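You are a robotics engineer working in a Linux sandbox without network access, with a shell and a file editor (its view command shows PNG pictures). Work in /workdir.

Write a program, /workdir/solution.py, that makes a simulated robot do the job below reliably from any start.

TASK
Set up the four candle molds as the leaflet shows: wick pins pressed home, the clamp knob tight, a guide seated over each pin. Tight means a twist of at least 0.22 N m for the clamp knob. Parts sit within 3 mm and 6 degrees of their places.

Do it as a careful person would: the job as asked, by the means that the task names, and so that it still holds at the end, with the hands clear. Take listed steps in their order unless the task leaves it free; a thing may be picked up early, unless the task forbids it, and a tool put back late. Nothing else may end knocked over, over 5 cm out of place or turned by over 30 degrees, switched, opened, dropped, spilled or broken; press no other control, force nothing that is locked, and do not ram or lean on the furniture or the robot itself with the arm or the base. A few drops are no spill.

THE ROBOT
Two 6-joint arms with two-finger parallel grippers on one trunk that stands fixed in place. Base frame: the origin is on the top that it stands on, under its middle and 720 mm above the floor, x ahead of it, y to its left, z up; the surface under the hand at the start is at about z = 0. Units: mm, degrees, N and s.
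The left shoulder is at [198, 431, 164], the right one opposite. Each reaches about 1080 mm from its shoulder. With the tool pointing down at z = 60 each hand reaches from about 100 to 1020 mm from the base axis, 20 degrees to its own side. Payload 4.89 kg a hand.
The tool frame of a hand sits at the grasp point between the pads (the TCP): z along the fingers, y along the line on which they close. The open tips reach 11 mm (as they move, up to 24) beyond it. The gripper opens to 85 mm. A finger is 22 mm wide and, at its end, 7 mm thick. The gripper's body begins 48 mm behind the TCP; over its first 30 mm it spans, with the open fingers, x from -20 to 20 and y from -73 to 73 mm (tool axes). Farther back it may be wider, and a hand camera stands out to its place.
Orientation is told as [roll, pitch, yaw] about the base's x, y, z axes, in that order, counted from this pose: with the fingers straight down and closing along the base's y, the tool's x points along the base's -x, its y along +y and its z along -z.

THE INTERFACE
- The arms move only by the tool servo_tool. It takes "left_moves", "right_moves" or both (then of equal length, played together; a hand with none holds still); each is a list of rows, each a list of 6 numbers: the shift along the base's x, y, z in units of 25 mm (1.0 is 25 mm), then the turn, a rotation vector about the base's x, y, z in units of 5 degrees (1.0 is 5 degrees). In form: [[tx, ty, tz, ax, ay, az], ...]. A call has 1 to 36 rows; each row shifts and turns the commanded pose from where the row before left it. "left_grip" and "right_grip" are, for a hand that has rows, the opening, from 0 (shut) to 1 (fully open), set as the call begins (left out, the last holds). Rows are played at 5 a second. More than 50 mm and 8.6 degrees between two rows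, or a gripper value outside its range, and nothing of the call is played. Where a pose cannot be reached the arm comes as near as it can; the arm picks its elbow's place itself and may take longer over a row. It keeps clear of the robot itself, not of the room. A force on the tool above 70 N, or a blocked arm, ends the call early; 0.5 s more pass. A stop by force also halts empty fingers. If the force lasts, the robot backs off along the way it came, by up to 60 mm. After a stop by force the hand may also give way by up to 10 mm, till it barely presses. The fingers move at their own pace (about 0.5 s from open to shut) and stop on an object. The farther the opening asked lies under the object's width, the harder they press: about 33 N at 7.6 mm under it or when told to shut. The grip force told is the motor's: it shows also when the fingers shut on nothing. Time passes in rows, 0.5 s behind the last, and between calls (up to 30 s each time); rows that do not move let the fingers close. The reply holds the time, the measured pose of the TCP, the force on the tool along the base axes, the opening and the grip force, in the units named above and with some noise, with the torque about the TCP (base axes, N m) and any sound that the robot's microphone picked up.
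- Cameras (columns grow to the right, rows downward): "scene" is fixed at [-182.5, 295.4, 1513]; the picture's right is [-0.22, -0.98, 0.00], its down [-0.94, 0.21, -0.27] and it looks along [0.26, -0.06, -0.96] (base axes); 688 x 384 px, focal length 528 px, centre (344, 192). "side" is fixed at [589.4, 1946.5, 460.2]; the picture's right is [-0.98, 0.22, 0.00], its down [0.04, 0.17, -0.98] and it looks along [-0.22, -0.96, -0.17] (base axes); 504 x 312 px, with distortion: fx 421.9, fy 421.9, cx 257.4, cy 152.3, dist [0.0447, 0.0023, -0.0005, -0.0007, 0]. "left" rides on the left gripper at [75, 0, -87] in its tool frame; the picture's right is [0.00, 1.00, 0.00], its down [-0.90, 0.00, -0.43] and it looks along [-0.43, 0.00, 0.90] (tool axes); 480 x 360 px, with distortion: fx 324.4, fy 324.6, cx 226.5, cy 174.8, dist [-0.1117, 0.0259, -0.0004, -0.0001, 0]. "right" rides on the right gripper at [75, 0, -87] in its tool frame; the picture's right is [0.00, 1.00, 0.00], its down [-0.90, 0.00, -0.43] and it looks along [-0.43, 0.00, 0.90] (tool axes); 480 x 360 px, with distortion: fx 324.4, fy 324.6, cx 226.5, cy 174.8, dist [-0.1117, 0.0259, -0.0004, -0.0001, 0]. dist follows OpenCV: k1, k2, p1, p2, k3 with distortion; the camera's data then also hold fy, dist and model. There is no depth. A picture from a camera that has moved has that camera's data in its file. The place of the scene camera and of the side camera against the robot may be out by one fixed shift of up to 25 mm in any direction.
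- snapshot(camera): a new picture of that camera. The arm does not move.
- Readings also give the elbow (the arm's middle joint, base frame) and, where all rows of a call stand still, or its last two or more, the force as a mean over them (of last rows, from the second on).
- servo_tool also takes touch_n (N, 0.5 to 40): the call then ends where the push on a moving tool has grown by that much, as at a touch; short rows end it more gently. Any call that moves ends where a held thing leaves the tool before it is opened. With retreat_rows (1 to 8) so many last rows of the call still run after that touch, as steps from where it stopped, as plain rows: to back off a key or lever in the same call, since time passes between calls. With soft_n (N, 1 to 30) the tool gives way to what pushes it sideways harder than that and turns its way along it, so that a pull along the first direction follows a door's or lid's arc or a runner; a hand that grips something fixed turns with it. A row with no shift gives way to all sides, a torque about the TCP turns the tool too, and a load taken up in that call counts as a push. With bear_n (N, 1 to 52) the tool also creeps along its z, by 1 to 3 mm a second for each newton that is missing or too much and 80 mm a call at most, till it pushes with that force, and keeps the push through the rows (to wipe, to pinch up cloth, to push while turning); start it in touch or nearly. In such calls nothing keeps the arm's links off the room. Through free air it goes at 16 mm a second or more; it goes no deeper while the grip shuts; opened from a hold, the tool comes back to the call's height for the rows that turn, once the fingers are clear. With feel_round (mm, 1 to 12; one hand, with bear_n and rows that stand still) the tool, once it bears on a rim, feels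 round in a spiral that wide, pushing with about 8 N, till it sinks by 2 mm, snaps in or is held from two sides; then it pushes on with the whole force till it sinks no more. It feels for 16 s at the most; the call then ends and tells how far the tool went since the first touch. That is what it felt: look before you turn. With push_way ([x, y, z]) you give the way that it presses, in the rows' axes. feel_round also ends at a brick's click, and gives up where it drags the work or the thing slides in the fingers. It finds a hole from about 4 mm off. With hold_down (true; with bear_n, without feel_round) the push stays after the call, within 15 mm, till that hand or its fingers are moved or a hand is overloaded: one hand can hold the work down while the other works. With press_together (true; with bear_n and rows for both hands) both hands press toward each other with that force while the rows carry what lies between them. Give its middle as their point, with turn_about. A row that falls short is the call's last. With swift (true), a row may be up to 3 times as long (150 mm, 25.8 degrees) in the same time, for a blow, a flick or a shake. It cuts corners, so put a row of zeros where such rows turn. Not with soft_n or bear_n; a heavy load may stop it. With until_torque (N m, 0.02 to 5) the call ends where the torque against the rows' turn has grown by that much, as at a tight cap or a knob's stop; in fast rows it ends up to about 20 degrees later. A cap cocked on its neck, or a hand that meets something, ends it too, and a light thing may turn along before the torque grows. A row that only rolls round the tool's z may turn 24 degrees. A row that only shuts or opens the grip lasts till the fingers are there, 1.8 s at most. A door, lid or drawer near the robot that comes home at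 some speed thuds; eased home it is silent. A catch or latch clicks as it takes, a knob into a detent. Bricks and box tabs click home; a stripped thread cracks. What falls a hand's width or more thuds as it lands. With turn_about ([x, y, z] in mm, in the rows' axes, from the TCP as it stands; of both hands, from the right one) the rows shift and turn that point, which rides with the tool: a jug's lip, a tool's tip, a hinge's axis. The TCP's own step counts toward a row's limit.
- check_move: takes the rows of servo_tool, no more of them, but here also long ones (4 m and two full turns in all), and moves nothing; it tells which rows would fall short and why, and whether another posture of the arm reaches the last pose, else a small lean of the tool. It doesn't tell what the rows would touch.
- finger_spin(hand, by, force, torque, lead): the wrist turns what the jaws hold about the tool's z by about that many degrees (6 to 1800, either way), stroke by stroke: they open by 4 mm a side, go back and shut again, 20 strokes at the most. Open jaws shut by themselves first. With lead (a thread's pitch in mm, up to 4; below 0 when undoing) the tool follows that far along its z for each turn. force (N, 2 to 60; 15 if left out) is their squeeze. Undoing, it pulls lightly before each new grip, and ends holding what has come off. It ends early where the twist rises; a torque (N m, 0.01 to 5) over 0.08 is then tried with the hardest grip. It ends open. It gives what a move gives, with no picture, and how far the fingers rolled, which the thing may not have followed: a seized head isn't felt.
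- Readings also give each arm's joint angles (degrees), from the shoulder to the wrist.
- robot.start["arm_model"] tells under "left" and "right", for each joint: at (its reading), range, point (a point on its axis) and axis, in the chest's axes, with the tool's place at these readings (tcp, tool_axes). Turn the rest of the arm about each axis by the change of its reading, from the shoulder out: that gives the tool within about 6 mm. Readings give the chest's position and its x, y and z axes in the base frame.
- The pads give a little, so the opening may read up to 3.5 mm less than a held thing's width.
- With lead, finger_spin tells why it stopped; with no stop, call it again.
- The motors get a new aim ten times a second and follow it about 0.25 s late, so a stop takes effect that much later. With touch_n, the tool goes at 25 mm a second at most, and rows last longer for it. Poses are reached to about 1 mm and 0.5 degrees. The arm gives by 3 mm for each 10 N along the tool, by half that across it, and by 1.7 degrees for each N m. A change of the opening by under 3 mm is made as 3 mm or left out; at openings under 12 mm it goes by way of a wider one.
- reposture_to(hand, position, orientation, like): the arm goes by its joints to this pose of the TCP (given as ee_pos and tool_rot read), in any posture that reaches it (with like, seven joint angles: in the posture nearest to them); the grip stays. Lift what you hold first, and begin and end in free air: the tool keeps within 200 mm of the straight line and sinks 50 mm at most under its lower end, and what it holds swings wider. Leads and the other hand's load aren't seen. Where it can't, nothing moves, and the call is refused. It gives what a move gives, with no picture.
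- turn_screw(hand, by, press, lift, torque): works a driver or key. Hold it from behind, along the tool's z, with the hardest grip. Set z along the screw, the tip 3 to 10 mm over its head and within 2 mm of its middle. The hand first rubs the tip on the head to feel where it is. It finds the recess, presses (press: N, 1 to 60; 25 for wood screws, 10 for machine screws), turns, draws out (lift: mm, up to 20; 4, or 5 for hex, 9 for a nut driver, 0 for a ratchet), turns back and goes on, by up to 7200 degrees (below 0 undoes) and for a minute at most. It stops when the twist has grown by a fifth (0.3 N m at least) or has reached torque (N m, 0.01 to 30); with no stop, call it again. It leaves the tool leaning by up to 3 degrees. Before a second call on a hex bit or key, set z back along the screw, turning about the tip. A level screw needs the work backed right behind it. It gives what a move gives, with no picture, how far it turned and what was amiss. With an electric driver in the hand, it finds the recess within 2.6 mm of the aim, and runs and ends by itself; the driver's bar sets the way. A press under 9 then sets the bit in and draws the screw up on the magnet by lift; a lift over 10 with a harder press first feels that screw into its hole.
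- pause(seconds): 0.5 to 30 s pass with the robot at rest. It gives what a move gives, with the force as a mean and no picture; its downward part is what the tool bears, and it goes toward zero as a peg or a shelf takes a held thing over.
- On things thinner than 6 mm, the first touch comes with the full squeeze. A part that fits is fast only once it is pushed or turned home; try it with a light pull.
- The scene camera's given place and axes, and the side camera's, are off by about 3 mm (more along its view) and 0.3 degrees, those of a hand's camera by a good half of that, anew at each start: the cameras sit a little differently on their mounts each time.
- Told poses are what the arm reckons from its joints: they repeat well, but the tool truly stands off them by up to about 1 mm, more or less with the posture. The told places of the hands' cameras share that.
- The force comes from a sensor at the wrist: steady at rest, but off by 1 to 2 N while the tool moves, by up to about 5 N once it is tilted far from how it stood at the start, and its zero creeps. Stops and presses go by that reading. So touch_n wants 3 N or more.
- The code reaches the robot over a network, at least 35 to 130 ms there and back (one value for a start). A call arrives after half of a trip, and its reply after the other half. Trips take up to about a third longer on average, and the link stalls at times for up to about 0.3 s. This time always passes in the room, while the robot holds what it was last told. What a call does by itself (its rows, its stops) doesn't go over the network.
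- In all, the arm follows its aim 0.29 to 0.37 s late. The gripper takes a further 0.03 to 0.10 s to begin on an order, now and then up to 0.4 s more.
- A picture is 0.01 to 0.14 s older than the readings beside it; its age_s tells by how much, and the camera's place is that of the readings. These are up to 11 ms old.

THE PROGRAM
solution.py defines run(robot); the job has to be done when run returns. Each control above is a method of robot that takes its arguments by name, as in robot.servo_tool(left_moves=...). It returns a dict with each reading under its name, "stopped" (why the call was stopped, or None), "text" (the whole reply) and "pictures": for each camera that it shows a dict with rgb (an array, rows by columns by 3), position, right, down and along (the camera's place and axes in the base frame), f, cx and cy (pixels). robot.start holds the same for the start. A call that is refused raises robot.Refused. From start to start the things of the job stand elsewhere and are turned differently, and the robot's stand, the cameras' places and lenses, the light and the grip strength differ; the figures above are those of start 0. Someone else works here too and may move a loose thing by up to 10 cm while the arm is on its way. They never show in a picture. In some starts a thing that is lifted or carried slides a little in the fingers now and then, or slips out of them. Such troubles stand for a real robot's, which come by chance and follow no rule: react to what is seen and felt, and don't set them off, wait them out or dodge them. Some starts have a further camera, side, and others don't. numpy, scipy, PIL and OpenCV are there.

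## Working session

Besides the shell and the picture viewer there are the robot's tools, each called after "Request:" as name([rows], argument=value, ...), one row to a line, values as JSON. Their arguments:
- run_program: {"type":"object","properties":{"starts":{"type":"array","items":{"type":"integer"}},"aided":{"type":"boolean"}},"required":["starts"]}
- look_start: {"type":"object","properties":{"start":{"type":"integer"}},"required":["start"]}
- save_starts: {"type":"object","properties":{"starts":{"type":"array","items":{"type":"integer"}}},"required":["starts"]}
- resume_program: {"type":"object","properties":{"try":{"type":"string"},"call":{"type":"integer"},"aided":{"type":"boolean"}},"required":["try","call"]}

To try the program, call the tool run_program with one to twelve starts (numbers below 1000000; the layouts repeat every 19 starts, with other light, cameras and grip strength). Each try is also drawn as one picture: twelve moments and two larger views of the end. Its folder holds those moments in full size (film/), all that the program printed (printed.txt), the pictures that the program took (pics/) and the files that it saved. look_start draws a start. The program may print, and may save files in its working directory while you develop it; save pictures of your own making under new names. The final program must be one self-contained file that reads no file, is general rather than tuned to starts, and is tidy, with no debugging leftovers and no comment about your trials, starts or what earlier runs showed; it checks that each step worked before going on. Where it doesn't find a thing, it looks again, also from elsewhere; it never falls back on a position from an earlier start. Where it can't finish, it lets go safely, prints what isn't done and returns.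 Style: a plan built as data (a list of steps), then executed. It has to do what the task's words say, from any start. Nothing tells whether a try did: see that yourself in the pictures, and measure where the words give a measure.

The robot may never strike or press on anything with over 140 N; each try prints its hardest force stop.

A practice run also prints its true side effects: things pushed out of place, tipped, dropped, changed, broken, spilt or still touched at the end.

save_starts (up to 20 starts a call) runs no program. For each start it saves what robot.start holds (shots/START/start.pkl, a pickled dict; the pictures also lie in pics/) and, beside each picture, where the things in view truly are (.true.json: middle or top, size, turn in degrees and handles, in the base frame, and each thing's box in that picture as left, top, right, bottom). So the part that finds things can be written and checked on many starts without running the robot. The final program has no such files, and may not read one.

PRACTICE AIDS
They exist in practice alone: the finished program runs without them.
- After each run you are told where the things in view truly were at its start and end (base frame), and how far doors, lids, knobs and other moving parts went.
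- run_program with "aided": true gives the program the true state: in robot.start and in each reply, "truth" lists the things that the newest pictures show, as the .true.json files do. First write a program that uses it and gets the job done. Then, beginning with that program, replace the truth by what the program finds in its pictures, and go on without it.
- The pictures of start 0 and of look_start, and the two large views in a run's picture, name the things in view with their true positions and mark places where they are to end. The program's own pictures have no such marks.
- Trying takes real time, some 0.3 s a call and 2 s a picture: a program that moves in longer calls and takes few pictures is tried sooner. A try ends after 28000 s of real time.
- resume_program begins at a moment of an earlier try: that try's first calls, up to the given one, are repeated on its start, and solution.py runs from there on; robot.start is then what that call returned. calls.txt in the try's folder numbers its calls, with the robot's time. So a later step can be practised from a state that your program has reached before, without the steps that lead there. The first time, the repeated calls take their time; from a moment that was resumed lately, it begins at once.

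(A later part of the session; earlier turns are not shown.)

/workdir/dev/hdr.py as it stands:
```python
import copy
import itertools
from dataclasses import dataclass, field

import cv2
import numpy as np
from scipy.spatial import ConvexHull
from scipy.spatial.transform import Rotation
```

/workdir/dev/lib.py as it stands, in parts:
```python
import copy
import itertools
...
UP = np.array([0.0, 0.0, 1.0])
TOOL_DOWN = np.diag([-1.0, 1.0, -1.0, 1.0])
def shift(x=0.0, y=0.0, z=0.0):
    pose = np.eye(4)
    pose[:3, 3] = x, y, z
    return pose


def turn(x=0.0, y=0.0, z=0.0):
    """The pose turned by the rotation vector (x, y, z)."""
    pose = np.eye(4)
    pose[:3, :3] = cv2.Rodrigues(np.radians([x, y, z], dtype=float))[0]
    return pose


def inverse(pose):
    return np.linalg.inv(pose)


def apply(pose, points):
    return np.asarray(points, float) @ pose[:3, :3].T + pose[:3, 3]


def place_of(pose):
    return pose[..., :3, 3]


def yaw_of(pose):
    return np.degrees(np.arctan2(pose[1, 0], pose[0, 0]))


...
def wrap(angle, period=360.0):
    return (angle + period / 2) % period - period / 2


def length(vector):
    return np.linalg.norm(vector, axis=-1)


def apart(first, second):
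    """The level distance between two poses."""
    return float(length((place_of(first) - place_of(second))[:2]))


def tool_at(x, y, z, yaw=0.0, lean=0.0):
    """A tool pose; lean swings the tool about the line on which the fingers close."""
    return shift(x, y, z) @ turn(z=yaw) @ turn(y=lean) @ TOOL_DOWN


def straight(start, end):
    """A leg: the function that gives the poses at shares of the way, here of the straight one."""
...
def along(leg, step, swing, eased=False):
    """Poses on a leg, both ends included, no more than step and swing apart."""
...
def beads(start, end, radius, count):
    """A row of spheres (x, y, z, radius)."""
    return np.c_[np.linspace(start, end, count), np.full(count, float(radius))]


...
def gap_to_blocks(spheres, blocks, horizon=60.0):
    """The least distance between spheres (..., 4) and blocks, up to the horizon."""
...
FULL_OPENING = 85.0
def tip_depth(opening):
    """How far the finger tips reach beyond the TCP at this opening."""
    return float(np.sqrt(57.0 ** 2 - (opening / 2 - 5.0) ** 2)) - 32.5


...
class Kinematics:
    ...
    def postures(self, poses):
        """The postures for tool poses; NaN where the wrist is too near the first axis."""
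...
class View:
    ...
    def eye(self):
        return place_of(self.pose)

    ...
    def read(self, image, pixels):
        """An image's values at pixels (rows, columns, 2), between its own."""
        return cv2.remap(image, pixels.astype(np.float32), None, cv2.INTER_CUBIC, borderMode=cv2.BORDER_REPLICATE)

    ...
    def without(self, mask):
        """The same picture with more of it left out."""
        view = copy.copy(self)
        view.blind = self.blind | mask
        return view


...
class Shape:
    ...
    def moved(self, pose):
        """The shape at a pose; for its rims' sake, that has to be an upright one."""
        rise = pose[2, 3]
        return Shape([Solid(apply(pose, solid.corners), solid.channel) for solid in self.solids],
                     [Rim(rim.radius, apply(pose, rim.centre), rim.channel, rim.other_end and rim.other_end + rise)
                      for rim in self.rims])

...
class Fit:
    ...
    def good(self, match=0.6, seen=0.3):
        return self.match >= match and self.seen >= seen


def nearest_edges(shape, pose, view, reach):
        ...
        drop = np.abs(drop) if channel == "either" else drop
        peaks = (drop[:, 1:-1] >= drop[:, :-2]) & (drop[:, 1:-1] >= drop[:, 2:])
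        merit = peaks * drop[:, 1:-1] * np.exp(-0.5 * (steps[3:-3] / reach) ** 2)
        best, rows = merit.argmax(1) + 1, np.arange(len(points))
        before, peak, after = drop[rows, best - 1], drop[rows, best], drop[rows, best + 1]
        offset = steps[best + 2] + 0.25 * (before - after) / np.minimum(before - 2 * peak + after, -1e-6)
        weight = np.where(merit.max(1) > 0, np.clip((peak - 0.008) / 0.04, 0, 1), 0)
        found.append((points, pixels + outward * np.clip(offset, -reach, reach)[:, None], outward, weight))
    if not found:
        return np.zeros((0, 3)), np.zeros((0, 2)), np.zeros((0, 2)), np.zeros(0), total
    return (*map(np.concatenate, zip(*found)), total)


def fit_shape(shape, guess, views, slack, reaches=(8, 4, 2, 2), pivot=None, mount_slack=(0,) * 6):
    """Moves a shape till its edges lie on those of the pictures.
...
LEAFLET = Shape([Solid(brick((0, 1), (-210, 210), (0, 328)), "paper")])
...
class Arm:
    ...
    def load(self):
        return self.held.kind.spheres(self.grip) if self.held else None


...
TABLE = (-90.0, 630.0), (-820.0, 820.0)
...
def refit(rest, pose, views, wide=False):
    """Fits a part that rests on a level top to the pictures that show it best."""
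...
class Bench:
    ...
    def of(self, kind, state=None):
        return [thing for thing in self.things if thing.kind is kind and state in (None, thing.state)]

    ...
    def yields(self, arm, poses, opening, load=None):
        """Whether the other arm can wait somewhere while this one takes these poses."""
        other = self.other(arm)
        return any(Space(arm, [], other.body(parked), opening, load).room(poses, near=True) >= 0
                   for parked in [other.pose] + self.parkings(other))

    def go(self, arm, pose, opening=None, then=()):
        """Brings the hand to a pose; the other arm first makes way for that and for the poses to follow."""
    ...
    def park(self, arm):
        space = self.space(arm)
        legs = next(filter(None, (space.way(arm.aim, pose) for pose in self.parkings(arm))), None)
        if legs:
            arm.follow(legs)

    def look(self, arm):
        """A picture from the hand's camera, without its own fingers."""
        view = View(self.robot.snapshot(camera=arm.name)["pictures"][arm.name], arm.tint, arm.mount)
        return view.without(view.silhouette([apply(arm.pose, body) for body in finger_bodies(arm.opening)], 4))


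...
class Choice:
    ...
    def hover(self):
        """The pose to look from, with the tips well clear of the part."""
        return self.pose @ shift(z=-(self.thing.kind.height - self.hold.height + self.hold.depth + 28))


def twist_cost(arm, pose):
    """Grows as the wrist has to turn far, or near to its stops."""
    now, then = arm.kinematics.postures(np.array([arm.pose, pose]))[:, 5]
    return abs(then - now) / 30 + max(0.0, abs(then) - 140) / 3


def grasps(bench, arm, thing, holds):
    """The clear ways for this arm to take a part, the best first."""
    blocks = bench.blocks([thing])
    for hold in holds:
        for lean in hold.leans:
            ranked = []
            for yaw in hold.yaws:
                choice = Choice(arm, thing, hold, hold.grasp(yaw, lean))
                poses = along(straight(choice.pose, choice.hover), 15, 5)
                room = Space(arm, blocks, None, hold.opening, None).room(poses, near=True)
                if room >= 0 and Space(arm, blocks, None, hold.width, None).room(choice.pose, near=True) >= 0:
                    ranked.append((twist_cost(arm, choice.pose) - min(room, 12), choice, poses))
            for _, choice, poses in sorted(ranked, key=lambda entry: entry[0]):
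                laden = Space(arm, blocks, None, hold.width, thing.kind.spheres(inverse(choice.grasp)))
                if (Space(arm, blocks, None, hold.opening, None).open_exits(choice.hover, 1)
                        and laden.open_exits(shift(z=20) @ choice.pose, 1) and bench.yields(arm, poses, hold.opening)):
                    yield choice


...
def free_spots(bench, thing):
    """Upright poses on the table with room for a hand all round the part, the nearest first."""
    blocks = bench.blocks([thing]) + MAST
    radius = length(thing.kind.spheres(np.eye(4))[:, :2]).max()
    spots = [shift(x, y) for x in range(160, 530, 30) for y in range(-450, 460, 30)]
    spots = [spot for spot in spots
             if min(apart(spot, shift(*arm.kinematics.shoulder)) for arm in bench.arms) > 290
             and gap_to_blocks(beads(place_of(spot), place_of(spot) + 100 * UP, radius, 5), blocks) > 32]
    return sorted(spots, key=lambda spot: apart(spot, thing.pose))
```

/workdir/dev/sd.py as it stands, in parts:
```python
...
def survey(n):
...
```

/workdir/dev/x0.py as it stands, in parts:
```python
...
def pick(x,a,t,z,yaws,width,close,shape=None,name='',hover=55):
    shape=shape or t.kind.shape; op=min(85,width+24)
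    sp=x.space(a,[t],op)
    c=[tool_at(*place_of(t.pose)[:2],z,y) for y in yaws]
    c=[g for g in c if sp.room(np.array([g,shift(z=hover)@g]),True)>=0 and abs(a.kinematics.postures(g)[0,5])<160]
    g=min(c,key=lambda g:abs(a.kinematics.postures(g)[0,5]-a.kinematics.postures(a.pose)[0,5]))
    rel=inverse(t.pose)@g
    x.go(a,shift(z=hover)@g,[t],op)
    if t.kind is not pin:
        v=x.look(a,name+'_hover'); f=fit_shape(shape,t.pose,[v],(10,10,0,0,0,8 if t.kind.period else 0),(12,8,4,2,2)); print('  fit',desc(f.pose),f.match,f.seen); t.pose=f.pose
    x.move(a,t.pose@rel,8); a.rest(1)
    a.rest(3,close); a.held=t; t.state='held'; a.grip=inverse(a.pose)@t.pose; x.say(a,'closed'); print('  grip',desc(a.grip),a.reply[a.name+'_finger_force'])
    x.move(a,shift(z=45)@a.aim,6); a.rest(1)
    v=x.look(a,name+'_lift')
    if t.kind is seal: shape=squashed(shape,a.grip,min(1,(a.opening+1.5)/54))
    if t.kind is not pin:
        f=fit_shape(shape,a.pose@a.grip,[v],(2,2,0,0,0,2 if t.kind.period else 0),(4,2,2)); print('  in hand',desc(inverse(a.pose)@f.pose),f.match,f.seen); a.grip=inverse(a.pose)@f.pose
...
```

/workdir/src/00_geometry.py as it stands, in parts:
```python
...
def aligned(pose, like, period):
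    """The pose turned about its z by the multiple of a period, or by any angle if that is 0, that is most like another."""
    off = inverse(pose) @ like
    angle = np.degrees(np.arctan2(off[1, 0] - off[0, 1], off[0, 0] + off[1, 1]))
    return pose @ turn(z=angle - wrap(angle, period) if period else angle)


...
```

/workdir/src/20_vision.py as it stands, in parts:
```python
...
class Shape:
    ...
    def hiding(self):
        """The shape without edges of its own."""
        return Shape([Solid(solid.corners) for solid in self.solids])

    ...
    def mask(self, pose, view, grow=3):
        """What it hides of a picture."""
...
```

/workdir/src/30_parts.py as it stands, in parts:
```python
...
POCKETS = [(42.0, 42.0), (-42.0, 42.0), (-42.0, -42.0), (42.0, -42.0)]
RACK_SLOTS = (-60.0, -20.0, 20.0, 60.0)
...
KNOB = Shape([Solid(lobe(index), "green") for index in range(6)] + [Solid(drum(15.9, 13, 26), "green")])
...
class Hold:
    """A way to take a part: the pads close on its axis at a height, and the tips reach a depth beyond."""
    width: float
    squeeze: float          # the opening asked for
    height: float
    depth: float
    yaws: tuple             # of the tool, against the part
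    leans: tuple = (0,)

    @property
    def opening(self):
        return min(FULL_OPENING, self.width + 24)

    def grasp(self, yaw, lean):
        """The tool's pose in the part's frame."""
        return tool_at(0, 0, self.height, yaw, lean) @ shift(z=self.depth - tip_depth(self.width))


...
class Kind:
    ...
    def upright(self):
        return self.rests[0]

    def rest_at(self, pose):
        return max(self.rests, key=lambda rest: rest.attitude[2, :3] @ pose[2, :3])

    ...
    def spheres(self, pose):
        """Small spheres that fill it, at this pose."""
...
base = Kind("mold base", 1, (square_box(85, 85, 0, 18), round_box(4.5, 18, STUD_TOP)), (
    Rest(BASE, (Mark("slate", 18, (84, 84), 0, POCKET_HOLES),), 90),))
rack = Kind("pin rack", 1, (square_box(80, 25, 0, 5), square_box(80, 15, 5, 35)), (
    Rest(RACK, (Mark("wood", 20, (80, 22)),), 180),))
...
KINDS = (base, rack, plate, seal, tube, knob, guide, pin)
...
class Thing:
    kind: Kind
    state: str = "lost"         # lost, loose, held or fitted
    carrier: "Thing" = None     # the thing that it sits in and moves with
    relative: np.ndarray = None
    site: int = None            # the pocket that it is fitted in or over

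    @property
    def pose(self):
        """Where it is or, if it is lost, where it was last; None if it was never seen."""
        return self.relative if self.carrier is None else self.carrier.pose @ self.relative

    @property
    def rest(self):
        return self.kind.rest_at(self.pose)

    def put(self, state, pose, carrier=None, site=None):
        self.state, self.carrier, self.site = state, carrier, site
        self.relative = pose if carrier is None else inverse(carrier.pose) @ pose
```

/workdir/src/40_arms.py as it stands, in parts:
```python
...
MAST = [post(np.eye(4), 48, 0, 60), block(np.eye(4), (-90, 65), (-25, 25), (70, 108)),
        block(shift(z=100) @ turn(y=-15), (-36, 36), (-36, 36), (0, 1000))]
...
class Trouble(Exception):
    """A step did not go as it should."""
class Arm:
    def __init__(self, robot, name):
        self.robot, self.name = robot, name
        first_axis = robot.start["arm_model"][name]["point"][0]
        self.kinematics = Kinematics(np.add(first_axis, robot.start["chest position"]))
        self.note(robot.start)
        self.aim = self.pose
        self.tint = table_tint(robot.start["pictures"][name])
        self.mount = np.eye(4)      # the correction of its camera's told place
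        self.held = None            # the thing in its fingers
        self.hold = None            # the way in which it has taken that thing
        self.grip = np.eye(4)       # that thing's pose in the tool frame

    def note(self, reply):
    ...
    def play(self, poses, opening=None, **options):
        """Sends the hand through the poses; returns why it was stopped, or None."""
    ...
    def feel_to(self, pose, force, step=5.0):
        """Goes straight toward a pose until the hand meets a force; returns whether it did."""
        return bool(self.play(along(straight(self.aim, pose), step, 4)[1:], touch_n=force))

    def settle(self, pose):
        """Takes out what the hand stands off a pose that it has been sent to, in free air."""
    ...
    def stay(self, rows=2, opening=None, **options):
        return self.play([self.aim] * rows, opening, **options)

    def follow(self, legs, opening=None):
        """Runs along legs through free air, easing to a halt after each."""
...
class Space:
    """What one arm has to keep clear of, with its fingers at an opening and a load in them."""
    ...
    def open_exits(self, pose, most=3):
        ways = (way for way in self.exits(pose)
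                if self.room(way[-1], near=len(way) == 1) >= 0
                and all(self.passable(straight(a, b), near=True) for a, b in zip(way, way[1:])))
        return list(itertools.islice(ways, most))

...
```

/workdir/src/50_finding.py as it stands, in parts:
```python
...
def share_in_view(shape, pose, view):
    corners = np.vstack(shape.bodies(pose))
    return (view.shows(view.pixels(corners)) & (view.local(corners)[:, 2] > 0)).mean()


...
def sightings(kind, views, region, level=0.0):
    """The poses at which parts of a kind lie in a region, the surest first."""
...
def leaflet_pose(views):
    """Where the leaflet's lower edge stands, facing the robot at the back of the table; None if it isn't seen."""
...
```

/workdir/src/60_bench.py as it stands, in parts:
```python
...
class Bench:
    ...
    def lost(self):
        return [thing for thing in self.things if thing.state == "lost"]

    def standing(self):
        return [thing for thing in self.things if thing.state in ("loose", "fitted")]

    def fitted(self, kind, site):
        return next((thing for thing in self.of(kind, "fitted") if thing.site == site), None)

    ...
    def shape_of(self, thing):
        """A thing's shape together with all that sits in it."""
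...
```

```bash
cd /workdir; cat > src/65_search.py <<'E'
# ---------------------------------------------------------------------------
# Looking for what is lost, and checking on what is known.
# ---------------------------------------------------------------------------

# Where the hands' cameras look over the table from: (arm, x, y, z, the tool's yaw, its lean).
VIEWPOINTS = [(0, 400, 400, 520, 0, 25), (0, 330, 620, 420, 35, 45), (0, 300, 170, 480, 0, 42),
              (1, 400, -400, 520, 0, 25), (1, 300, -170, 480, 0, 42), (1, 300, 0, 470, 0, -12),
              (1, 230, -60, 450, -90, 10), (1, 420, -150, 420, 45, 45), (1, 300, -330, 480, -90, -10),
              (1, 330, -330, 480, -55, -5), (0, 230, 60, 450, 90, 10), (0, 420, 150, 420, -45, 45),
              (0, 290, 470, 480, 90, 0), (0, 300, 300, 470, 0, -12), (1, 300, -300, 470, 0, -12)]
CAMERA_IN_TOOL = (75.0, 0.0, -87.0)


def seeing_from(x, y, z, yaw, lean):
    """The tool's pose that has its camera at this place."""
    return tool_at(x, y, z, yaw, lean) @ shift(*np.negative(CAMERA_IN_TOOL))


def nearest_arms(bench, thing):
    return sorted(bench.arms, key=lambda arm: apart(shift(*arm.kinematics.shoulder), thing.pose))


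def viewpoints(bench):
    """Arms and poses to look from: over the last places of lost things, then over the whole table."""
    for thing in [thing for thing in bench.lost() if thing.pose is not None]:
        arm = min(nearest_arms(bench, thing), key=lambda arm: arm.held is not None)
        for yaw in sorted(range(0, 360, 90), key=lambda yaw: abs(wrap(yaw - yaw_of(arm.pose @ TOOL_DOWN)))):
            if thing.state == "lost":
                yield arm, seeing_from(*apply(shift(*place_of(thing.pose)[:2]) @ turn(z=yaw), (50, 0, 430)), yaw, 25)
    for index, *camera in VIEWPOINTS:
        yield bench.arms[index], seeing_from(*camera)


def unladen(view):
    """A view without what its own hand holds."""
    arm = view.arm
    return view.without(arm.held.rest.shape.mask(arm.pose @ arm.grip, view, 5)) if arm.held else view


def take_stock(bench, views, kinds):
    """Brings the places of the loose and lost things of these kinds up to date with the pictures."""
    for kind in kinds:
        things = [thing for thing in bench.of(kind, "loose", "lost") if thing.carrier is None]
        if not things:
            continue
        covers = [] if bench.leaflet is None else [(LEAFLET, bench.leaflet)]
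        if kind is not base and bench.base.state != "lost":
            covers.append((bench.shape_of(bench.base), bench.base.pose))
        open_views = views
        for shape, pose in covers:
            open_views = [view.without(shape.mask(pose, view)) for view in open_views]
        things = [thing for thing in things if thing.state == "lost"
                  or max(share_in_view(thing.rest.shape, thing.pose, view) for view in open_views) > 0.9]
        hidden = [thing for thing in bench.of(kind, "loose") if thing not in things]
        poses = [pose for pose in sightings(kind, open_views, TABLE)
                 if all(apart(pose, thing.pose) > 25 for thing in hidden)][:len(things)]
        for thing in things:
            thing.state = "lost"
        while poses:
            thing, index = min(itertools.product(things, range(len(poses))), key=lambda pair: (
                1e4 if pair[0].pose is None else apart(pair[0].pose, poses[pair[1]])))
            pose = poses.pop(index)
            if thing.pose is not None and kind.rest_at(pose) is kind.upright:
                pose = aligned(pose, thing.pose, kind.upright.period)
            thing.put("loose", pose)
            things.remove(thing)
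    if bench.rack.state == "loose":
        for thing, slot in zip(bench.of(pin), RACK_SLOTS):
            if thing.pose is None:
                thing.put("loose", bench.rack.pose @ shift(slot, 0, 5), bench.rack)


def all_found(bench):
    return bench.leaflet is not None and not bench.lost()


def search(bench):
    """Looks from one place after another until everything is found."""
    bench.views = []
    for arm, pose in viewpoints(bench):
        try:
            bench.go(arm, pose, None if arm.held else FULL_OPENING)
        except NoWay:
            continue
        bench.views.append(unladen(bench.look(arm)))
        if bench.leaflet is None:
            bench.leaflet = leaflet_pose(bench.views)
        take_stock(bench, bench.views, [kind for kind in KINDS if bench.of(kind, "lost")])
        if all_found(bench):
            take_stock(bench, bench.views, KINDS)
        log("  looked", arm.name, len(bench.views), "lost:", [thing.kind.name for thing in bench.lost()], bench.leaflet is None)  #dev
        if all_found(bench):
            return
    raise Trouble("not found: " + ", ".join([thing.kind.name for thing in bench.lost()] or ["leaflet"]))


def sight(bench, thing, view, slack, least=0.6):
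    """Corrects a thing's pose from a picture; if it is not where it should be, it counts as lost."""
    view = unladen(view)
    for other in bench.standing():
        if other is not thing and other.carrier is None and other.kind.height >= thing.kind.height \
                and apart(other.pose, thing.pose) < 250:
            view = view.without(bench.shape_of(other).mask(other.pose, view))
    fit = refit(bench.shape_of(thing), thing.rest, thing.pose, [view], slack)
    log("  sight", thing.kind.name, desc(inverse(thing.pose) @ fit.pose), round(fit.match, 2), round(fit.seen, 2))  #dev
    if not fit.good(least, 0.1):
        thing.state = "lost"
        raise Trouble(f"the {thing.kind.name} is not where it was")
    thing.put(thing.state, fit.pose, thing.carrier, thing.site)


def calibrate(bench, index):
    """Learns how a hand's camera sits on its mount by looking at the base from all round."""
    arm, views = bench.arms[index], []
    x, y = place_of(bench.base.pose)[:2]
    for yaw, height in zip(range(-180, 180, 72), (320, 175, 175, 320, 175)):
        pose = tool_at(x, y, height, yaw)
        views.append(pose)
    poses, views = sorted(views, key=lambda pose: arm.kinematics.postures(pose)[0, 5]), []
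    for pose in poses:
        try:
            bench.go(arm, pose, FULL_OPENING)
        except NoWay:
            continue
        views.append(bench.look(arm))
    if len(views) < 3:
        raise Trouble(f"the {arm.name} camera can't be brought round the base")
    fit = fit_shape(bench.shape_of(bench.base), bench.base.pose, views, (10, 10, 0, 0, 0, 5), (12, 8, 4, 2, 2),
                    mount_slack=(3, 3, 3, 0.3, 0.3, 0.3))
    log("  mount", arm.name, len(views), desc(fit.mount), desc(fit.pose), round(fit.match, 2))  #dev
    if not fit.good(0.7):
        bench.base.state = "lost"
        raise Trouble("the mold base is not where it was")
    arm.mount, arm.calibrated = arm.mount @ fit.mount, True
    bench.base.put("loose", fit.pose)
    for view in bench.views:
        if view.arm is arm:
            view.pose = view.pose @ fit.mount
    for thing in bench.standing():
        if thing.carrier is None and thing is not bench.base:
            fit = refit(thing.rest.shape, thing.rest, thing.pose, bench.views, 4.0)
            if fit.good(0.5):
                thing.put("loose", fit.pose)
E
cat > src/70_handling.py <<'E'
# ---------------------------------------------------------------------------
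# Choosing how to take a part and where to put it; taking it and putting it down.
# ---------------------------------------------------------------------------

TOUCH = 6.0     # N


@dataclass
class Choice:
    arm: Arm
    thing: Thing
    hold: Hold
    grasp: np.ndarray       # the tool's pose in the part's frame

    @property
    def pose(self):
        return self.thing.pose @ self.grasp

    @property
    def hover(self):
        """The pose to look from, with the tips well clear of the part."""
        return self.pose @ shift(z=-(self.thing.kind.height - self.hold.height + self.hold.depth + 28))

    def room(self, bench):
        """The room that the hand has to spare on its way in, and as it closes."""
        blocks = bench.blocks([self.thing])
        closed = Space(self.arm, blocks, None, self.hold.width, None).room(self.pose, near=True)
        if closed < 0:
            return closed
        return Space(self.arm, blocks, None, self.hold.opening, None).room(self.way_in, near=True)

    @property
    def way_in(self):
        return along(straight(self.hover, self.pose), 15, 5)


def twist_cost(arm, pose):
    """Grows as the wrist has to turn far, or near to its stops."""
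    now, then = arm.kinematics.postures(np.array([arm.pose, pose]))[:, 5]
    return abs(then - now) / 30 + max(0.0, abs(then) - 140) / 3


def grasps(bench, arm, thing, holds):
    """The clear ways for this arm to take a part, the best first."""
    blocks = bench.blocks([thing])
    for hold in holds:
        for lean in hold.leans:
            choices = [Choice(arm, thing, hold, hold.grasp(yaw, lean)) for yaw in hold.yaws]
            rooms = [(choice.room(bench), choice) for choice in choices]
            ranked = [(twist_cost(arm, choice.pose) - min(room, 12), choice) for room, choice in rooms if room >= 0]
            for _, choice in sorted(ranked, key=lambda entry: entry[0]):
                laden = Space(arm, blocks, None, hold.width, thing.kind.spheres(inverse(choice.grasp)))
                if (Space(arm, blocks, None, hold.opening, None).open_exits(choice.hover, 1)
                        and laden.open_exits(shift(z=20) @ choice.pose, 1)
                        and bench.yields(arm, choice.way_in, hold.opening)):
                    yield choice


def placings(bench, arm, thing, hold, grip, seat, facing=None):
    """The clear tool poses that put a part so held on a seat, those with the tool's yaw near facing first."""
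    space = Space(arm, bench.blocks([thing]), None, hold.release, thing.kind.spheres(grip))
    period, ranked = thing.kind.upright.period, []
    for angle in range(0, 360, period or 15):
        if not period and facing is not None:
            angle += facing - yaw_of(seat @ inverse(grip) @ TOOL_DOWN)
        pose = seat @ turn(z=angle) @ inverse(grip)
        if np.isfinite(arm.kinematics.postures(pose)).all():
            aside = 0 if facing is None else abs(wrap(yaw_of(pose @ TOOL_DOWN) - facing))
            ranked.append((twist_cost(arm, pose) + aside / 8, pose))
    for _, pose in sorted(ranked, key=lambda entry: entry[0]):
        poses = np.array([shift(z=rise) @ pose for rise in (2, 20, 40)])
        if (space.room(poses, near=True) >= 0 and space.open_exits(poses[-1], 1)
                and bench.yields(arm, poses, hold.release, space.load)):
            yield pose


def free_spots(bench, thing, near):
    """Upright poses on the table with room for a hand all round the part, the nearest first."""
    blocks = bench.blocks([thing]) + MAST
    radius = length(thing.kind.spheres(np.eye(4))[:, :2]).max()
    spots = [shift(x, y) for x in range(160, 530, 30) for y in range(-450, 460, 30)]
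    return (spot for spot in sorted(spots, key=lambda spot: apart(spot, near))
            if min(apart(spot, shift(*arm.kinematics.shoulder)) for arm in bench.arms) > 290
            and apart(spot, near) > 80
            and gap_to_blocks(beads(place_of(spot), place_of(spot) + 100 * UP, radius, 5), blocks) > 32)


def take(bench, choice):
    """Takes a part, looking at it from above and again before the fingers close."""
    arm, thing, hold = choice.arm, choice.thing, choice.hold
    seen = bench.rack if thing.carrier is bench.rack else thing
    log("take", thing.kind.name, arm.name, desc(choice.pose @ TOOL_DOWN), arm.reply["clock"])  #dev
    bench.go(arm, choice.hover, hold.opening, [choice.pose])
    sight(bench, seen, bench.look(arm), 8.0)
    if choice.room(bench) < -1.5:
        raise Trouble(f"there is no room to take the {thing.kind.name} this way")
    arm.settle(choice.hover)
    try:
        if arm.feel_to(choice.pose, TOUCH):
            raise Trouble(f"the fingers met something beside the {thing.kind.name}")
        arm.settle(choice.pose)
        sight(bench, seen, bench.look(arm), 2.5)
        arm.settle(choice.pose)
        arm.stay(3, hold.squeeze)
        log("  closed", arm.opening, arm.reply[arm.name + "_finger_force"], arm.force)  #dev
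        if not hold.squeeze + 1.0 < arm.opening < hold.width + 2.5:
            raise Trouble(f"the fingers did not close on the {thing.kind.name}")
    except Trouble:
        seen.state = "lost"
        arm.stay(3, hold.opening)
        arm.follow([straight(arm.aim, choice.hover)])
        raise
    arm.held, arm.hold, arm.grip = thing, hold, inverse(arm.pose) @ thing.pose
    arm.grip[1, 3] = inverse(choice.grasp)[1, 3]
    thing.put("held", thing.pose)
    arm.follow([straight(arm.aim, shift(z=45 if seen is bench.rack else 20) @ arm.aim)])


def check_grip(arm, view):
    """Corrects, from a picture, how the part sits in the fingers."""
    thing = arm.held
    if thing.kind is pin:
        return
    shape, pose = thing.kind.upright.shape, arm.pose @ arm.grip
    if thing.kind is seal:
        shape = shape.moved(inverse(arm.grip) @ np.diag([1, min(1, (arm.opening + 1.5) / 54), 1, 1]) @ arm.grip)
    pads = arm.pose @ shift(z=tip_depth(arm.opening) - arm.hold.depth)
    free = fit_shape(shape, pose, [view], (4, 1, 4, 0, 6, 2), (12, 8, 4, 2, 2), pads)  #dev
    fit = fit_shape(shape, pose, [view], (2, 0 if thing.kind is tube else 1, 0, 0, 0, 2 if thing.kind.upright.period else 0), (4, 2, 2), pads)
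    log("  in hand", desc(inverse(pads) @ fit.pose @ inverse(pose) @ pads), round(fit.match, 2), "free", desc(inverse(pads) @ free.pose @ inverse(pose) @ pads), round(free.match, 2), arm.opening)  #dev
    if fit.good(0.5):
        arm.grip = inverse(arm.pose) @ fit.pose


def let_go(arm, state, pose, carrier=None, site=None, back=50.0):
    """Opens the fingers and draws the hand back."""
    thing, arm.held = arm.held, None
    thing.put(state, pose, carrier, site)
    arm.stay(3, arm.hold.release)
    arm.follow([straight(arm.aim, arm.aim @ shift(z=-back))])


def spot_for(bench, arm, thing, hold, grip):
    """The tool's pose for putting a part so held down in the open; None if there is none."""
    spots = itertools.islice(free_spots(bench, thing, thing.pose), 12)
    return next((pose for spot in spots for pose in placings(bench, arm, thing, hold, grip, spot)), None)


def set_aside(bench, arm):
    """Stands the held part on a free spot of the table."""
    goal = spot_for(bench, arm, arm.held, arm.hold, arm.grip)
    if goal is None:
        raise Trouble(f"there is no room to put the {arm.held.kind.name} down")
    log("set aside", desc(goal @ arm.grip))  #dev
    bench.go(arm, shift(z=25) @ goal, then=[goal])
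    arm.feel_to(shift(z=-5) @ goal, 4.0, 2.0)
    pose = arm.pose @ arm.grip
    let_go(arm, "loose", shift(*place_of(pose)[:2]) @ turn(z=yaw_of(pose)))


def direct_grasp(bench, things, seat, facing):
    """A way to take one of the parts such that it can go straight to the seat."""
    for thing in things:
        for arm in nearest_arms(bench, thing) if thing.rest is thing.kind.upright else ():
            for choice in itertools.islice(grasps(bench, arm, thing, thing.rest.holds[:1]), 3):
                if next(placings(bench, arm, thing, choice.hold, inverse(choice.grasp), seat, facing), None) is not None:
                    return choice
    return None


def any_grasp(bench, things):
    """A way to take one of the parts such that it can be stood on a free spot."""
    for thing in things:
        for arm in nearest_arms(bench, thing):
            for choice in itertools.islice(grasps(bench, arm, thing, thing.rest.holds), 6):
                if spot_for(bench, arm, thing, choice.hold, inverse(choice.grasp)) is not None:
                    return choice
    return None


def easing_grasp(bench, things, seat, facing):
    """A way to take a part that has to be moved first: one that is in the way, or one of the parts themselves."""
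    movable = [thing for thing in bench.standing() if thing.carrier is None and thing.rest.holds]
    awkward = any_grasp(bench, [thing for thing in things if thing in movable and not thing.moved])
    if awkward:
        return awkward
    for other in sorted(movable, key=lambda other: min(apart(other.pose, pose) for pose in
                                                       [seat] + [thing.pose for thing in things if thing is not other]))[:6]:
        rest = [thing for thing in things if thing is not other]
        if direct_grasp(bench.without(other), rest, seat, facing) or any_grasp(bench.without(other), rest):
            choice = any_grasp(bench, [other])
            if choice:
                return choice
    return None


def fetch(bench, kind, seat, facing):
    """Gets a part of a kind into a hand that can put it on the seat; returns that arm and the tool's pose there."""
    for _ in range(5):
        for arm in bench.arms:
            if arm.held and arm.held.kind is kind and arm.hold is kind.upright.holds[0]:
                goal = next(placings(bench, arm, arm.held, arm.hold, arm.grip, seat, facing), None)
                if goal is not None:
                    return arm, goal
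            if arm.held:
                arm.held.moved = True
                set_aside(bench, arm)
        things = sorted(bench.of(kind, "loose"), key=lambda thing: apart(thing.pose, seat))
        choice = direct_grasp(bench, things, seat, facing) or easing_grasp(bench, things, seat, facing)
        if choice is None:
            break
        take(bench, choice)
    raise Trouble(f"no {kind.name} can be brought to its place")
E
cat > src/80_fitting.py <<'E'
# ---------------------------------------------------------------------------
# Fitting the parts. Heights are those of a part's underside over the table.
# ---------------------------------------------------------------------------

KNOB_TORQUE, THREAD_PITCH = 0.4, 1.25


@dataclass(frozen=True)
class Fitting:
    kind: Kind
    seat: float         # where it ends
    entry: float        # where it meets what it has to go into or over
    approach: float     # where it is brought in and looked at
    push: float         # N
    allowance: float    # how far above its seat it may come to a stop


SEAL_FITTING = Fitting(seal, 12, 18, 32, 8, 3.5)
PIN_FITTING = Fitting(pin, 16, 35, 55, 35, 2.0)
TUBE_FITTING = Fitting(tube, 26, 35, 150, 8, 3.5)
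PLATE_FITTING = Fitting(plate, 91, 124, 150, 6, 3.0)
KNOB_FITTING = Fitting(knob, 120.5, 124, 150, 6, 1.8)
GUIDE_FITTING = Fitting(guide, 93.5, 132, 156, 6, 3.0)


def seat_of(bench, fitting, site):
    """A part's pose when it is home; a guide lies square to the line from the stud."""
    if site is None:
        return bench.base.pose @ shift(z=fitting.seat)
    return bench.base.pose @ shift(*POCKETS[site], fitting.seat) @ turn(z=135 + 90 * site)


def lower(arm, goal, fitting):
    """Brings the held part down onto its seat, feeling for the way in where it catches."""
    def above():
        return arm.pose[2, 3] - goal[2, 3]

    over = shift(z=fitting.entry - fitting.seat + 4) @ goal
    arm.settle(shift(z=above()) @ goal)
    if not arm.feel_to(over, TOUCH):
        arm.settle(over)
    for attempt in range(4):
        touched = arm.feel_to(shift(z=-4 - 0.35 * fitting.push) @ arm.aim @ shift(z=0) if False else shift(z=-above() - 4 - 0.35 * fitting.push) @ arm.aim, fitting.push, 1.5)
        log("  lowered", round(above(), 1), touched, (place_of(arm.pose) - place_of(goal))[:2].round(1), arm.force, arm.opening)  #dev
        if above() < fitting.allowance:
            return
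        if attempt == 1 and fitting.kind.upright.period:
            arm.play([turn_at(arm.aim, angle) for angle in (0, 1, 2, 1, 0, -1, -2, -1, 0, 0)], bear_n=5)
        else:
            arm.stay(10, bear_n=max(8, 1.4 * fitting.push), feel_round=4)
        log("  felt", round(above(), 1), (place_of(arm.pose) - place_of(goal))[:2].round(1), arm.force, arm.reply["stopped"])  #dev
        arm.aim = arm.pose
        arm.settle(shift(z=1 + 0.3 * max(0.0, arm.force[2])) @ arm.pose)
    arm.follow([straight(arm.aim, shift(z=fitting.approach - fitting.seat - above()) @ arm.aim)])
    raise Trouble(f"the {fitting.kind.name} does not go home")


def turn_at(pose, angle):
    return pose @ turn(z=angle)


def inspect(bench, thing, view):
    """Checks in a picture that a fitted part sits at its place."""
    others = bench.without(thing)
    sight(others, bench.base, view.without(thing.rest.shape.mask(thing.pose, view)), 2.5, 0.5)
    shape = thing.rest.shape + others.shape_of(bench.base).hiding().moved(inverse(thing.relative))
    fit = fit_shape(shape, thing.pose, [view], (1, 1, 4, 0, 0, 4 if thing.rest.period else 0), (10, 6, 3, 2, 2))
    off = inverse(thing.pose) @ fit.pose
    log("  inspect", thing.kind.name, desc(off), round(fit.match, 2), round(fit.seen, 2))  #dev
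    if not fit.good(0.4, 0.2) or length(place_of(off)) > 3 or abs(yaw_of(off)) > 5:
        log("  NOT SEATED")  #dev


def is_fitted(bench, fitting, site=None):
    return bench.fitted(fitting.kind, site) is not None


def fit_part(bench, fitting, site=None):
    """Fetches a part and puts it on its seat, with the camera on the outer side."""
    facing = None if site is None else yaw_of(bench.base.pose) + 225 + 90 * site
    arm, goal = fetch(bench, fitting.kind, seat_of(bench, fitting, site), facing)
    thing = arm.held
    bench.go(arm, shift(z=fitting.approach - fitting.seat) @ goal, then=[goal])
    view = bench.look(arm)
    check_grip(arm, view)
    sight(bench, bench.base, view, 4.0, 0.5)
    seat = aligned(seat_of(bench, fitting, site), arm.pose @ arm.grip, fitting.kind.upright.period)
    lower(arm, seat @ inverse(arm.grip), fitting)
    if fitting.kind is knob:
        return screw_down(bench, arm, seat)
    let_go(arm, "fitted", seat, bench.base, site, 80 if fitting.kind is pin else 65)
    if fitting.kind is not pin:
        inspect(bench, thing, bench.look(arm))


def screw_down(bench, arm, seat):
    thing, arm.held = arm.held, None
    thing.put("fitted", shift(z=-7) @ seat, bench.base)
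    start, tight = arm.pose[2, 3], 0
    for _ in range(7):
        arm.note(bench.robot.finger_spin(hand=arm.name, by=1080, force=20, torque=KNOB_TORQUE, lead=THREAD_PITCH))
        arm.aim = arm.pose
        log("  spun", arm.reply["fingers rolled"], arm.reply["strokes"], round(start - arm.pose[2, 3], 1), arm.reply["stopped"], arm.reply["clock"])  #dev
        tight += "torque" in (arm.reply["stopped"] or "")
        if tight == 2:
            break
    arm.follow([straight(arm.aim, shift(z=65) @ arm.aim)])
    view = bench.look(arm)
    fits = [fit_shape(KNOB, thing.pose @ turn(z=yaw), [view], (0.5, 0.5, 5, 0, 0, 10)) for yaw in (0, 20, 40)]
    fit = max(fits, key=lambda fit: fit.match)
    log("  knob", desc(inverse(bench.base.pose) @ fit.pose), fit.match)  #dev
    thing.put("fitted", fit.pose, bench.base)
E
cat > src/90_plan.py <<'E'
# ---------------------------------------------------------------------------
# The plan. The first step that is not done is always the one worked on, so
# whatever is lost or undone on the way is taken up again.
# ---------------------------------------------------------------------------

@dataclass(frozen=True)
class Step:
    title: str
    is_done: callable
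    action: callable
    arguments: tuple = ()
    tries: int = 5


def fitting_steps(title, fitting):
    return [Step(f"{title} {site + 1}", is_fitted, fit_part, (fitting, site)) for site in range(len(POCKETS))]


PLAN = [
    Step("find the parts", all_found, search, tries=3),
    Step("check the right camera", lambda bench, index: bench.arms[index].calibrated, calibrate, (1,)),
    Step("check the left camera", lambda bench, index: bench.arms[index].calibrated, calibrate, (0,)),
    *fitting_steps("seat seal", SEAL_FITTING),
    *fitting_steps("press home wick pin", PIN_FITTING),
    *fitting_steps("stand tube", TUBE_FITTING),
    Step("lay on the clamp plate", is_fitted, fit_part, (PLATE_FITTING,)),
    Step("put on the clamp knob", is_fitted, fit_part, (KNOB_FITTING,)),
    *fitting_steps("seat guide", GUIDE_FITTING),
]


def open_steps(bench):
    return [step for step in PLAN if not step.is_done(bench, *step.arguments)]


def clear_hands(bench):
    """Puts down whatever is still held, and takes both hands away."""
    for arm in bench.arms:
        try:
            if arm.held:
                set_aside(bench, arm)
            bench.park(arm)
        except (Trouble, bench.robot.Refused) as trouble:
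            print(f"The {arm.name} hand is not clear: {trouble}")


def run(robot):
    bench, failures = Bench(robot), collections.Counter()
    start_log(bench)  #dev
    while (steps := open_steps(bench)) and failures[steps[0]] < steps[0].tries:
        step = steps[0]
        log("==", step.title, clock(bench))  #dev
        try:
            step.action(bench, *step.arguments)
        except (Trouble, robot.Refused) as trouble:
            failures[step] += 1
            print(f"{step.title}: {trouble}")
    clear_hands(bench)
    print("Not done: " + "; ".join(step.title for step in steps) if steps else "The four molds are set up.")
E
python3 - <<'E'
p='/workdir/src/30_parts.py'; s=open(p).read()
s=s.replace('''    def grasp(self, yaw, lean):''','''    @property
    def release(self):
        return self.width + 14

    def grasp(self, yaw, lean):''')
s=s.replace('''    site: int = None            # the pocket that it is fitted in or over
''','''    site: int = None            # the pocket that it is fitted in or over
    moved: bool = False         # whether it has been put down in the open already
''')
open(p,'w').write(s)
p='/workdir/src/40_arms.py'; s=open(p).read()
s=s.replace('''        self.held = None            # the thing''','''        self.calibrated = False
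        self.held = None            # the thing''')
open(p,'w').write(s)
p='/workdir/src/80_fitting.py'; s=open(p).read()
s=s.replace("shift(z=-4 - 0.35 * fitting.push) @ arm.aim @ shift(z=0) if False else ","")
open(p,'w').write(s)
p='/workdir/dev/hdr.py'; s=open(p).read()
s=s.replace('import copy','import collections\nimport copy')
open(p,'w').write(s)
E
cat > dev/devlog.py <<'E'
import pickle, time, sys
np.set_printoptions(suppress=True, precision=2)
LOG = dict(file=None, n=0, t0=time.time(), level=1)
def desc(p):
    r = Rotation.from_matrix(p[:3, :3]).as_euler('xyz', degrees=True)
    return '(%.1f %.1f %.1f | %.1f %.1f %.1f)' % (*p[:3, 3], *r)
def log(*a, level=1):
    if LOG['file']: print(*a, file=LOG['file'], flush=True)
    elif level <= LOG['level']: print(*a)
def clock(bench): return '%.0f real %.0f cpu %.0f' % (max(a.reply['clock'] for a in bench.arms), time.time() - LOG['t0'], time.process_time())
def start_log(bench):
    if getattr(bench.robot, 'offline', False): return
    LOG['file'] = open('log.txt', 'w'); LOG['t0'] = time.time()
    import builtins
    globals()['print'] = lambda *a, **k: builtins.print(*a, **k) if 'file' in k else (builtins.print(*a), builtins.print('!!', *a, file=LOG['file'], flush=True))
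def snap(bench):
    ix = {id(t): i for i, t in enumerate(bench.things)}
    return dict(things=[(t.kind.name, t.state, ix.get(id(t.carrier)), t.relative, t.site) for t in bench.things], leaflet=bench.leaflet,
                arms=[dict(pose=a.pose, opening=a.opening, tint=a.tint, mount=a.mount, grip=a.grip, held=ix.get(id(a.held)),
                           hold=a.hold and a.hold.__dict__, calibrated=a.calibrated) for a in bench.arms])
def keep(bench, arm, view, picture):
    if getattr(bench.robot, 'offline', False): return
    LOG['n'] += 1
    pic = dict(picture); pic['rgb'] = cv2.imencode('.png', picture['rgb'])[1]
    pickle.dump(dict(picture=pic, arm=arm.name, state=snap(bench)), open('v%03d.pkl' % LOG['n'], 'wb'))
    log('  [v%03d %s]' % (LOG['n'], arm.name))
E
cat > dev/build.sh <<'E'
#!/bin/bash
# usage: build.sh [final] [extra files...]
cd /workdir
python3 - "$@" <<'PY'
import sys,glob
parts=[open(f).read().strip('\n') for f in sorted(glob.glob('src/*.py'))]
head=open('dev/hdr.py').read().strip('\n')
body='\n\n\n'.join(parts)+'\n'
lib=head+'\n\n\n'+open('dev/devlog.py').read()+'\n\n'+body
open('dev/lib.py','w').write(lib)
if sys.argv[1:]==['final']:
    open('solution.py','w').write(head+'\n\n\n'+''.join(l for l in body.splitlines(True) if not l.rstrip().endswith('#dev')))
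else:
    open('solution.py','w').write(lib+''.join('\n\n'+open(f).read() for f in sys.argv[1:]))
PY
E
bash dev/build.sh; python3 -c "import solution"; ls runs/021_start14 runs/021_start14/pics | head -20
```

```text
runs/021_start14:
calls.txt
film
film.png
pics
printed.txt
solution.py
survey.pkl

runs/021_start14/pics:
000_left.json
000_left.png
000_right.json
000_right.png
000_scene.json
000_scene.png
000_side.json
000_side.png
004_left.json
004_left.png
```

```bash
cd /workdir; cat > dev/layouts.py <<'E'
# detections from the saved surveys -> dev/layouts.pkl
from sd import *
import lib
class Rb:
    offline=True
    def __init__(s,n): s.start=pickle.load(open(f'/workdir/shots/{n}/start.pkl','rb'))
out={}
for n in [0,1,2,3,4,5,6,7,8,9,14]:
    d=pickle.load(open(glob.glob(f'/workdir/runs/02*_start{n}/survey.pkl')[0],'rb'))
    b=Bench(Rb(n)); vs=[]; tr={}
    for o in d:
        a=b.arms[o['name']=='right']; a.pose=o['tool']; a.opening=85; ot=b.other(a)
        ot.body=lambda pose,o=o:o['other'][None]
        b.robot.snapshot=lambda camera,o=o:dict(pictures={camera:o['picture']})
        vs.append(b.look(a))
        for t in o['truth']: tr[(t['name'],tuple(t['centre']))]=t
    t0=time.time(); b.leaflet=leaflet_pose(vs); t1=time.time(); take_stock(b,vs,KINDS)
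    errs=[]
    for t in b.things:
        if t.state=='loose' and t.kind is not pin:
            c=apply(t.pose,(0,0,t.kind.height/2)); e=[length(c[:2]-q['centre'][:2]) for q in tr.values() if q['name']==t.kind.name]
            if e: errs.append(min(e))
    print(n,'lost',[t.kind.name for t in b.lost()],'max err %.1f'%max(errs),b.leaflet is not None and desc(b.leaflet),'%.1f %.1f'%(t1-t0,time.time()-t1))
    out[n]=snap(b)
pickle.dump(out,open('/workdir/dev/layouts.pkl','wb'))
E
cd dev; python3 layouts.py
```

```text
0 lost [] max err 4.8 False 0.2 5.1
1 lost [] max err 3.0 (560.46 -2.87 0.00 | -0.00 36.00 -0.25) 0.2 4.9
2 lost [] max err 3.6 False 0.2 4.6
3 lost ['clamp knob'] max err 2.0 (523.57 42.90 0.00 | 0.00 36.00 -0.07) 0.2 4.5
4 lost ['clamp knob'] max err 2.5 False 0.2 4.6
5 lost [] max err 5.0 False 0.2 4.5
6 lost [] max err 3.2 False 0.2 4.4
7 lost [] max err 4.9 False 0.2 4.5
8 lost [] max err 3.6 False 0.2 4.5
9 lost ['pin guide'] max err 3.7 False 0.2 4.5
14 lost [] max err 4.4 (534.20 -77.23 0.00 | 0.00 36.00 1.34) 0.2 4.7
```

```bash
cd /workdir/dev; sed -e 's/^out={}/out={}; lib.LOG["level"]=2/' -e 's/for n in \[0,1,2,3,4,5,6,7,8,9,14\]/for n in [3,4,14]/' -e '/^pickle.dump/d' layouts.py > /tmp/l2.py; PYTHONPATH=. python3 /tmp/l2.py | grep -E "knob|lost|leaflet|tube 1|rack|guide"
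```

```text
Traceback (most recent call last):
  File "/tmp/l2.py", line 2, in <module>
    from sd import *
  File "/workdir/dev/sd.py", line 2, in <module>
    from util import *
  File "/workdir/dev/util.py", line 2, in <module>
    from lib import *
  File "/workdir/dev/lib.py", line 6, in <module>
    import cv2
ModuleNotFoundError: No module named 'cv2'
```

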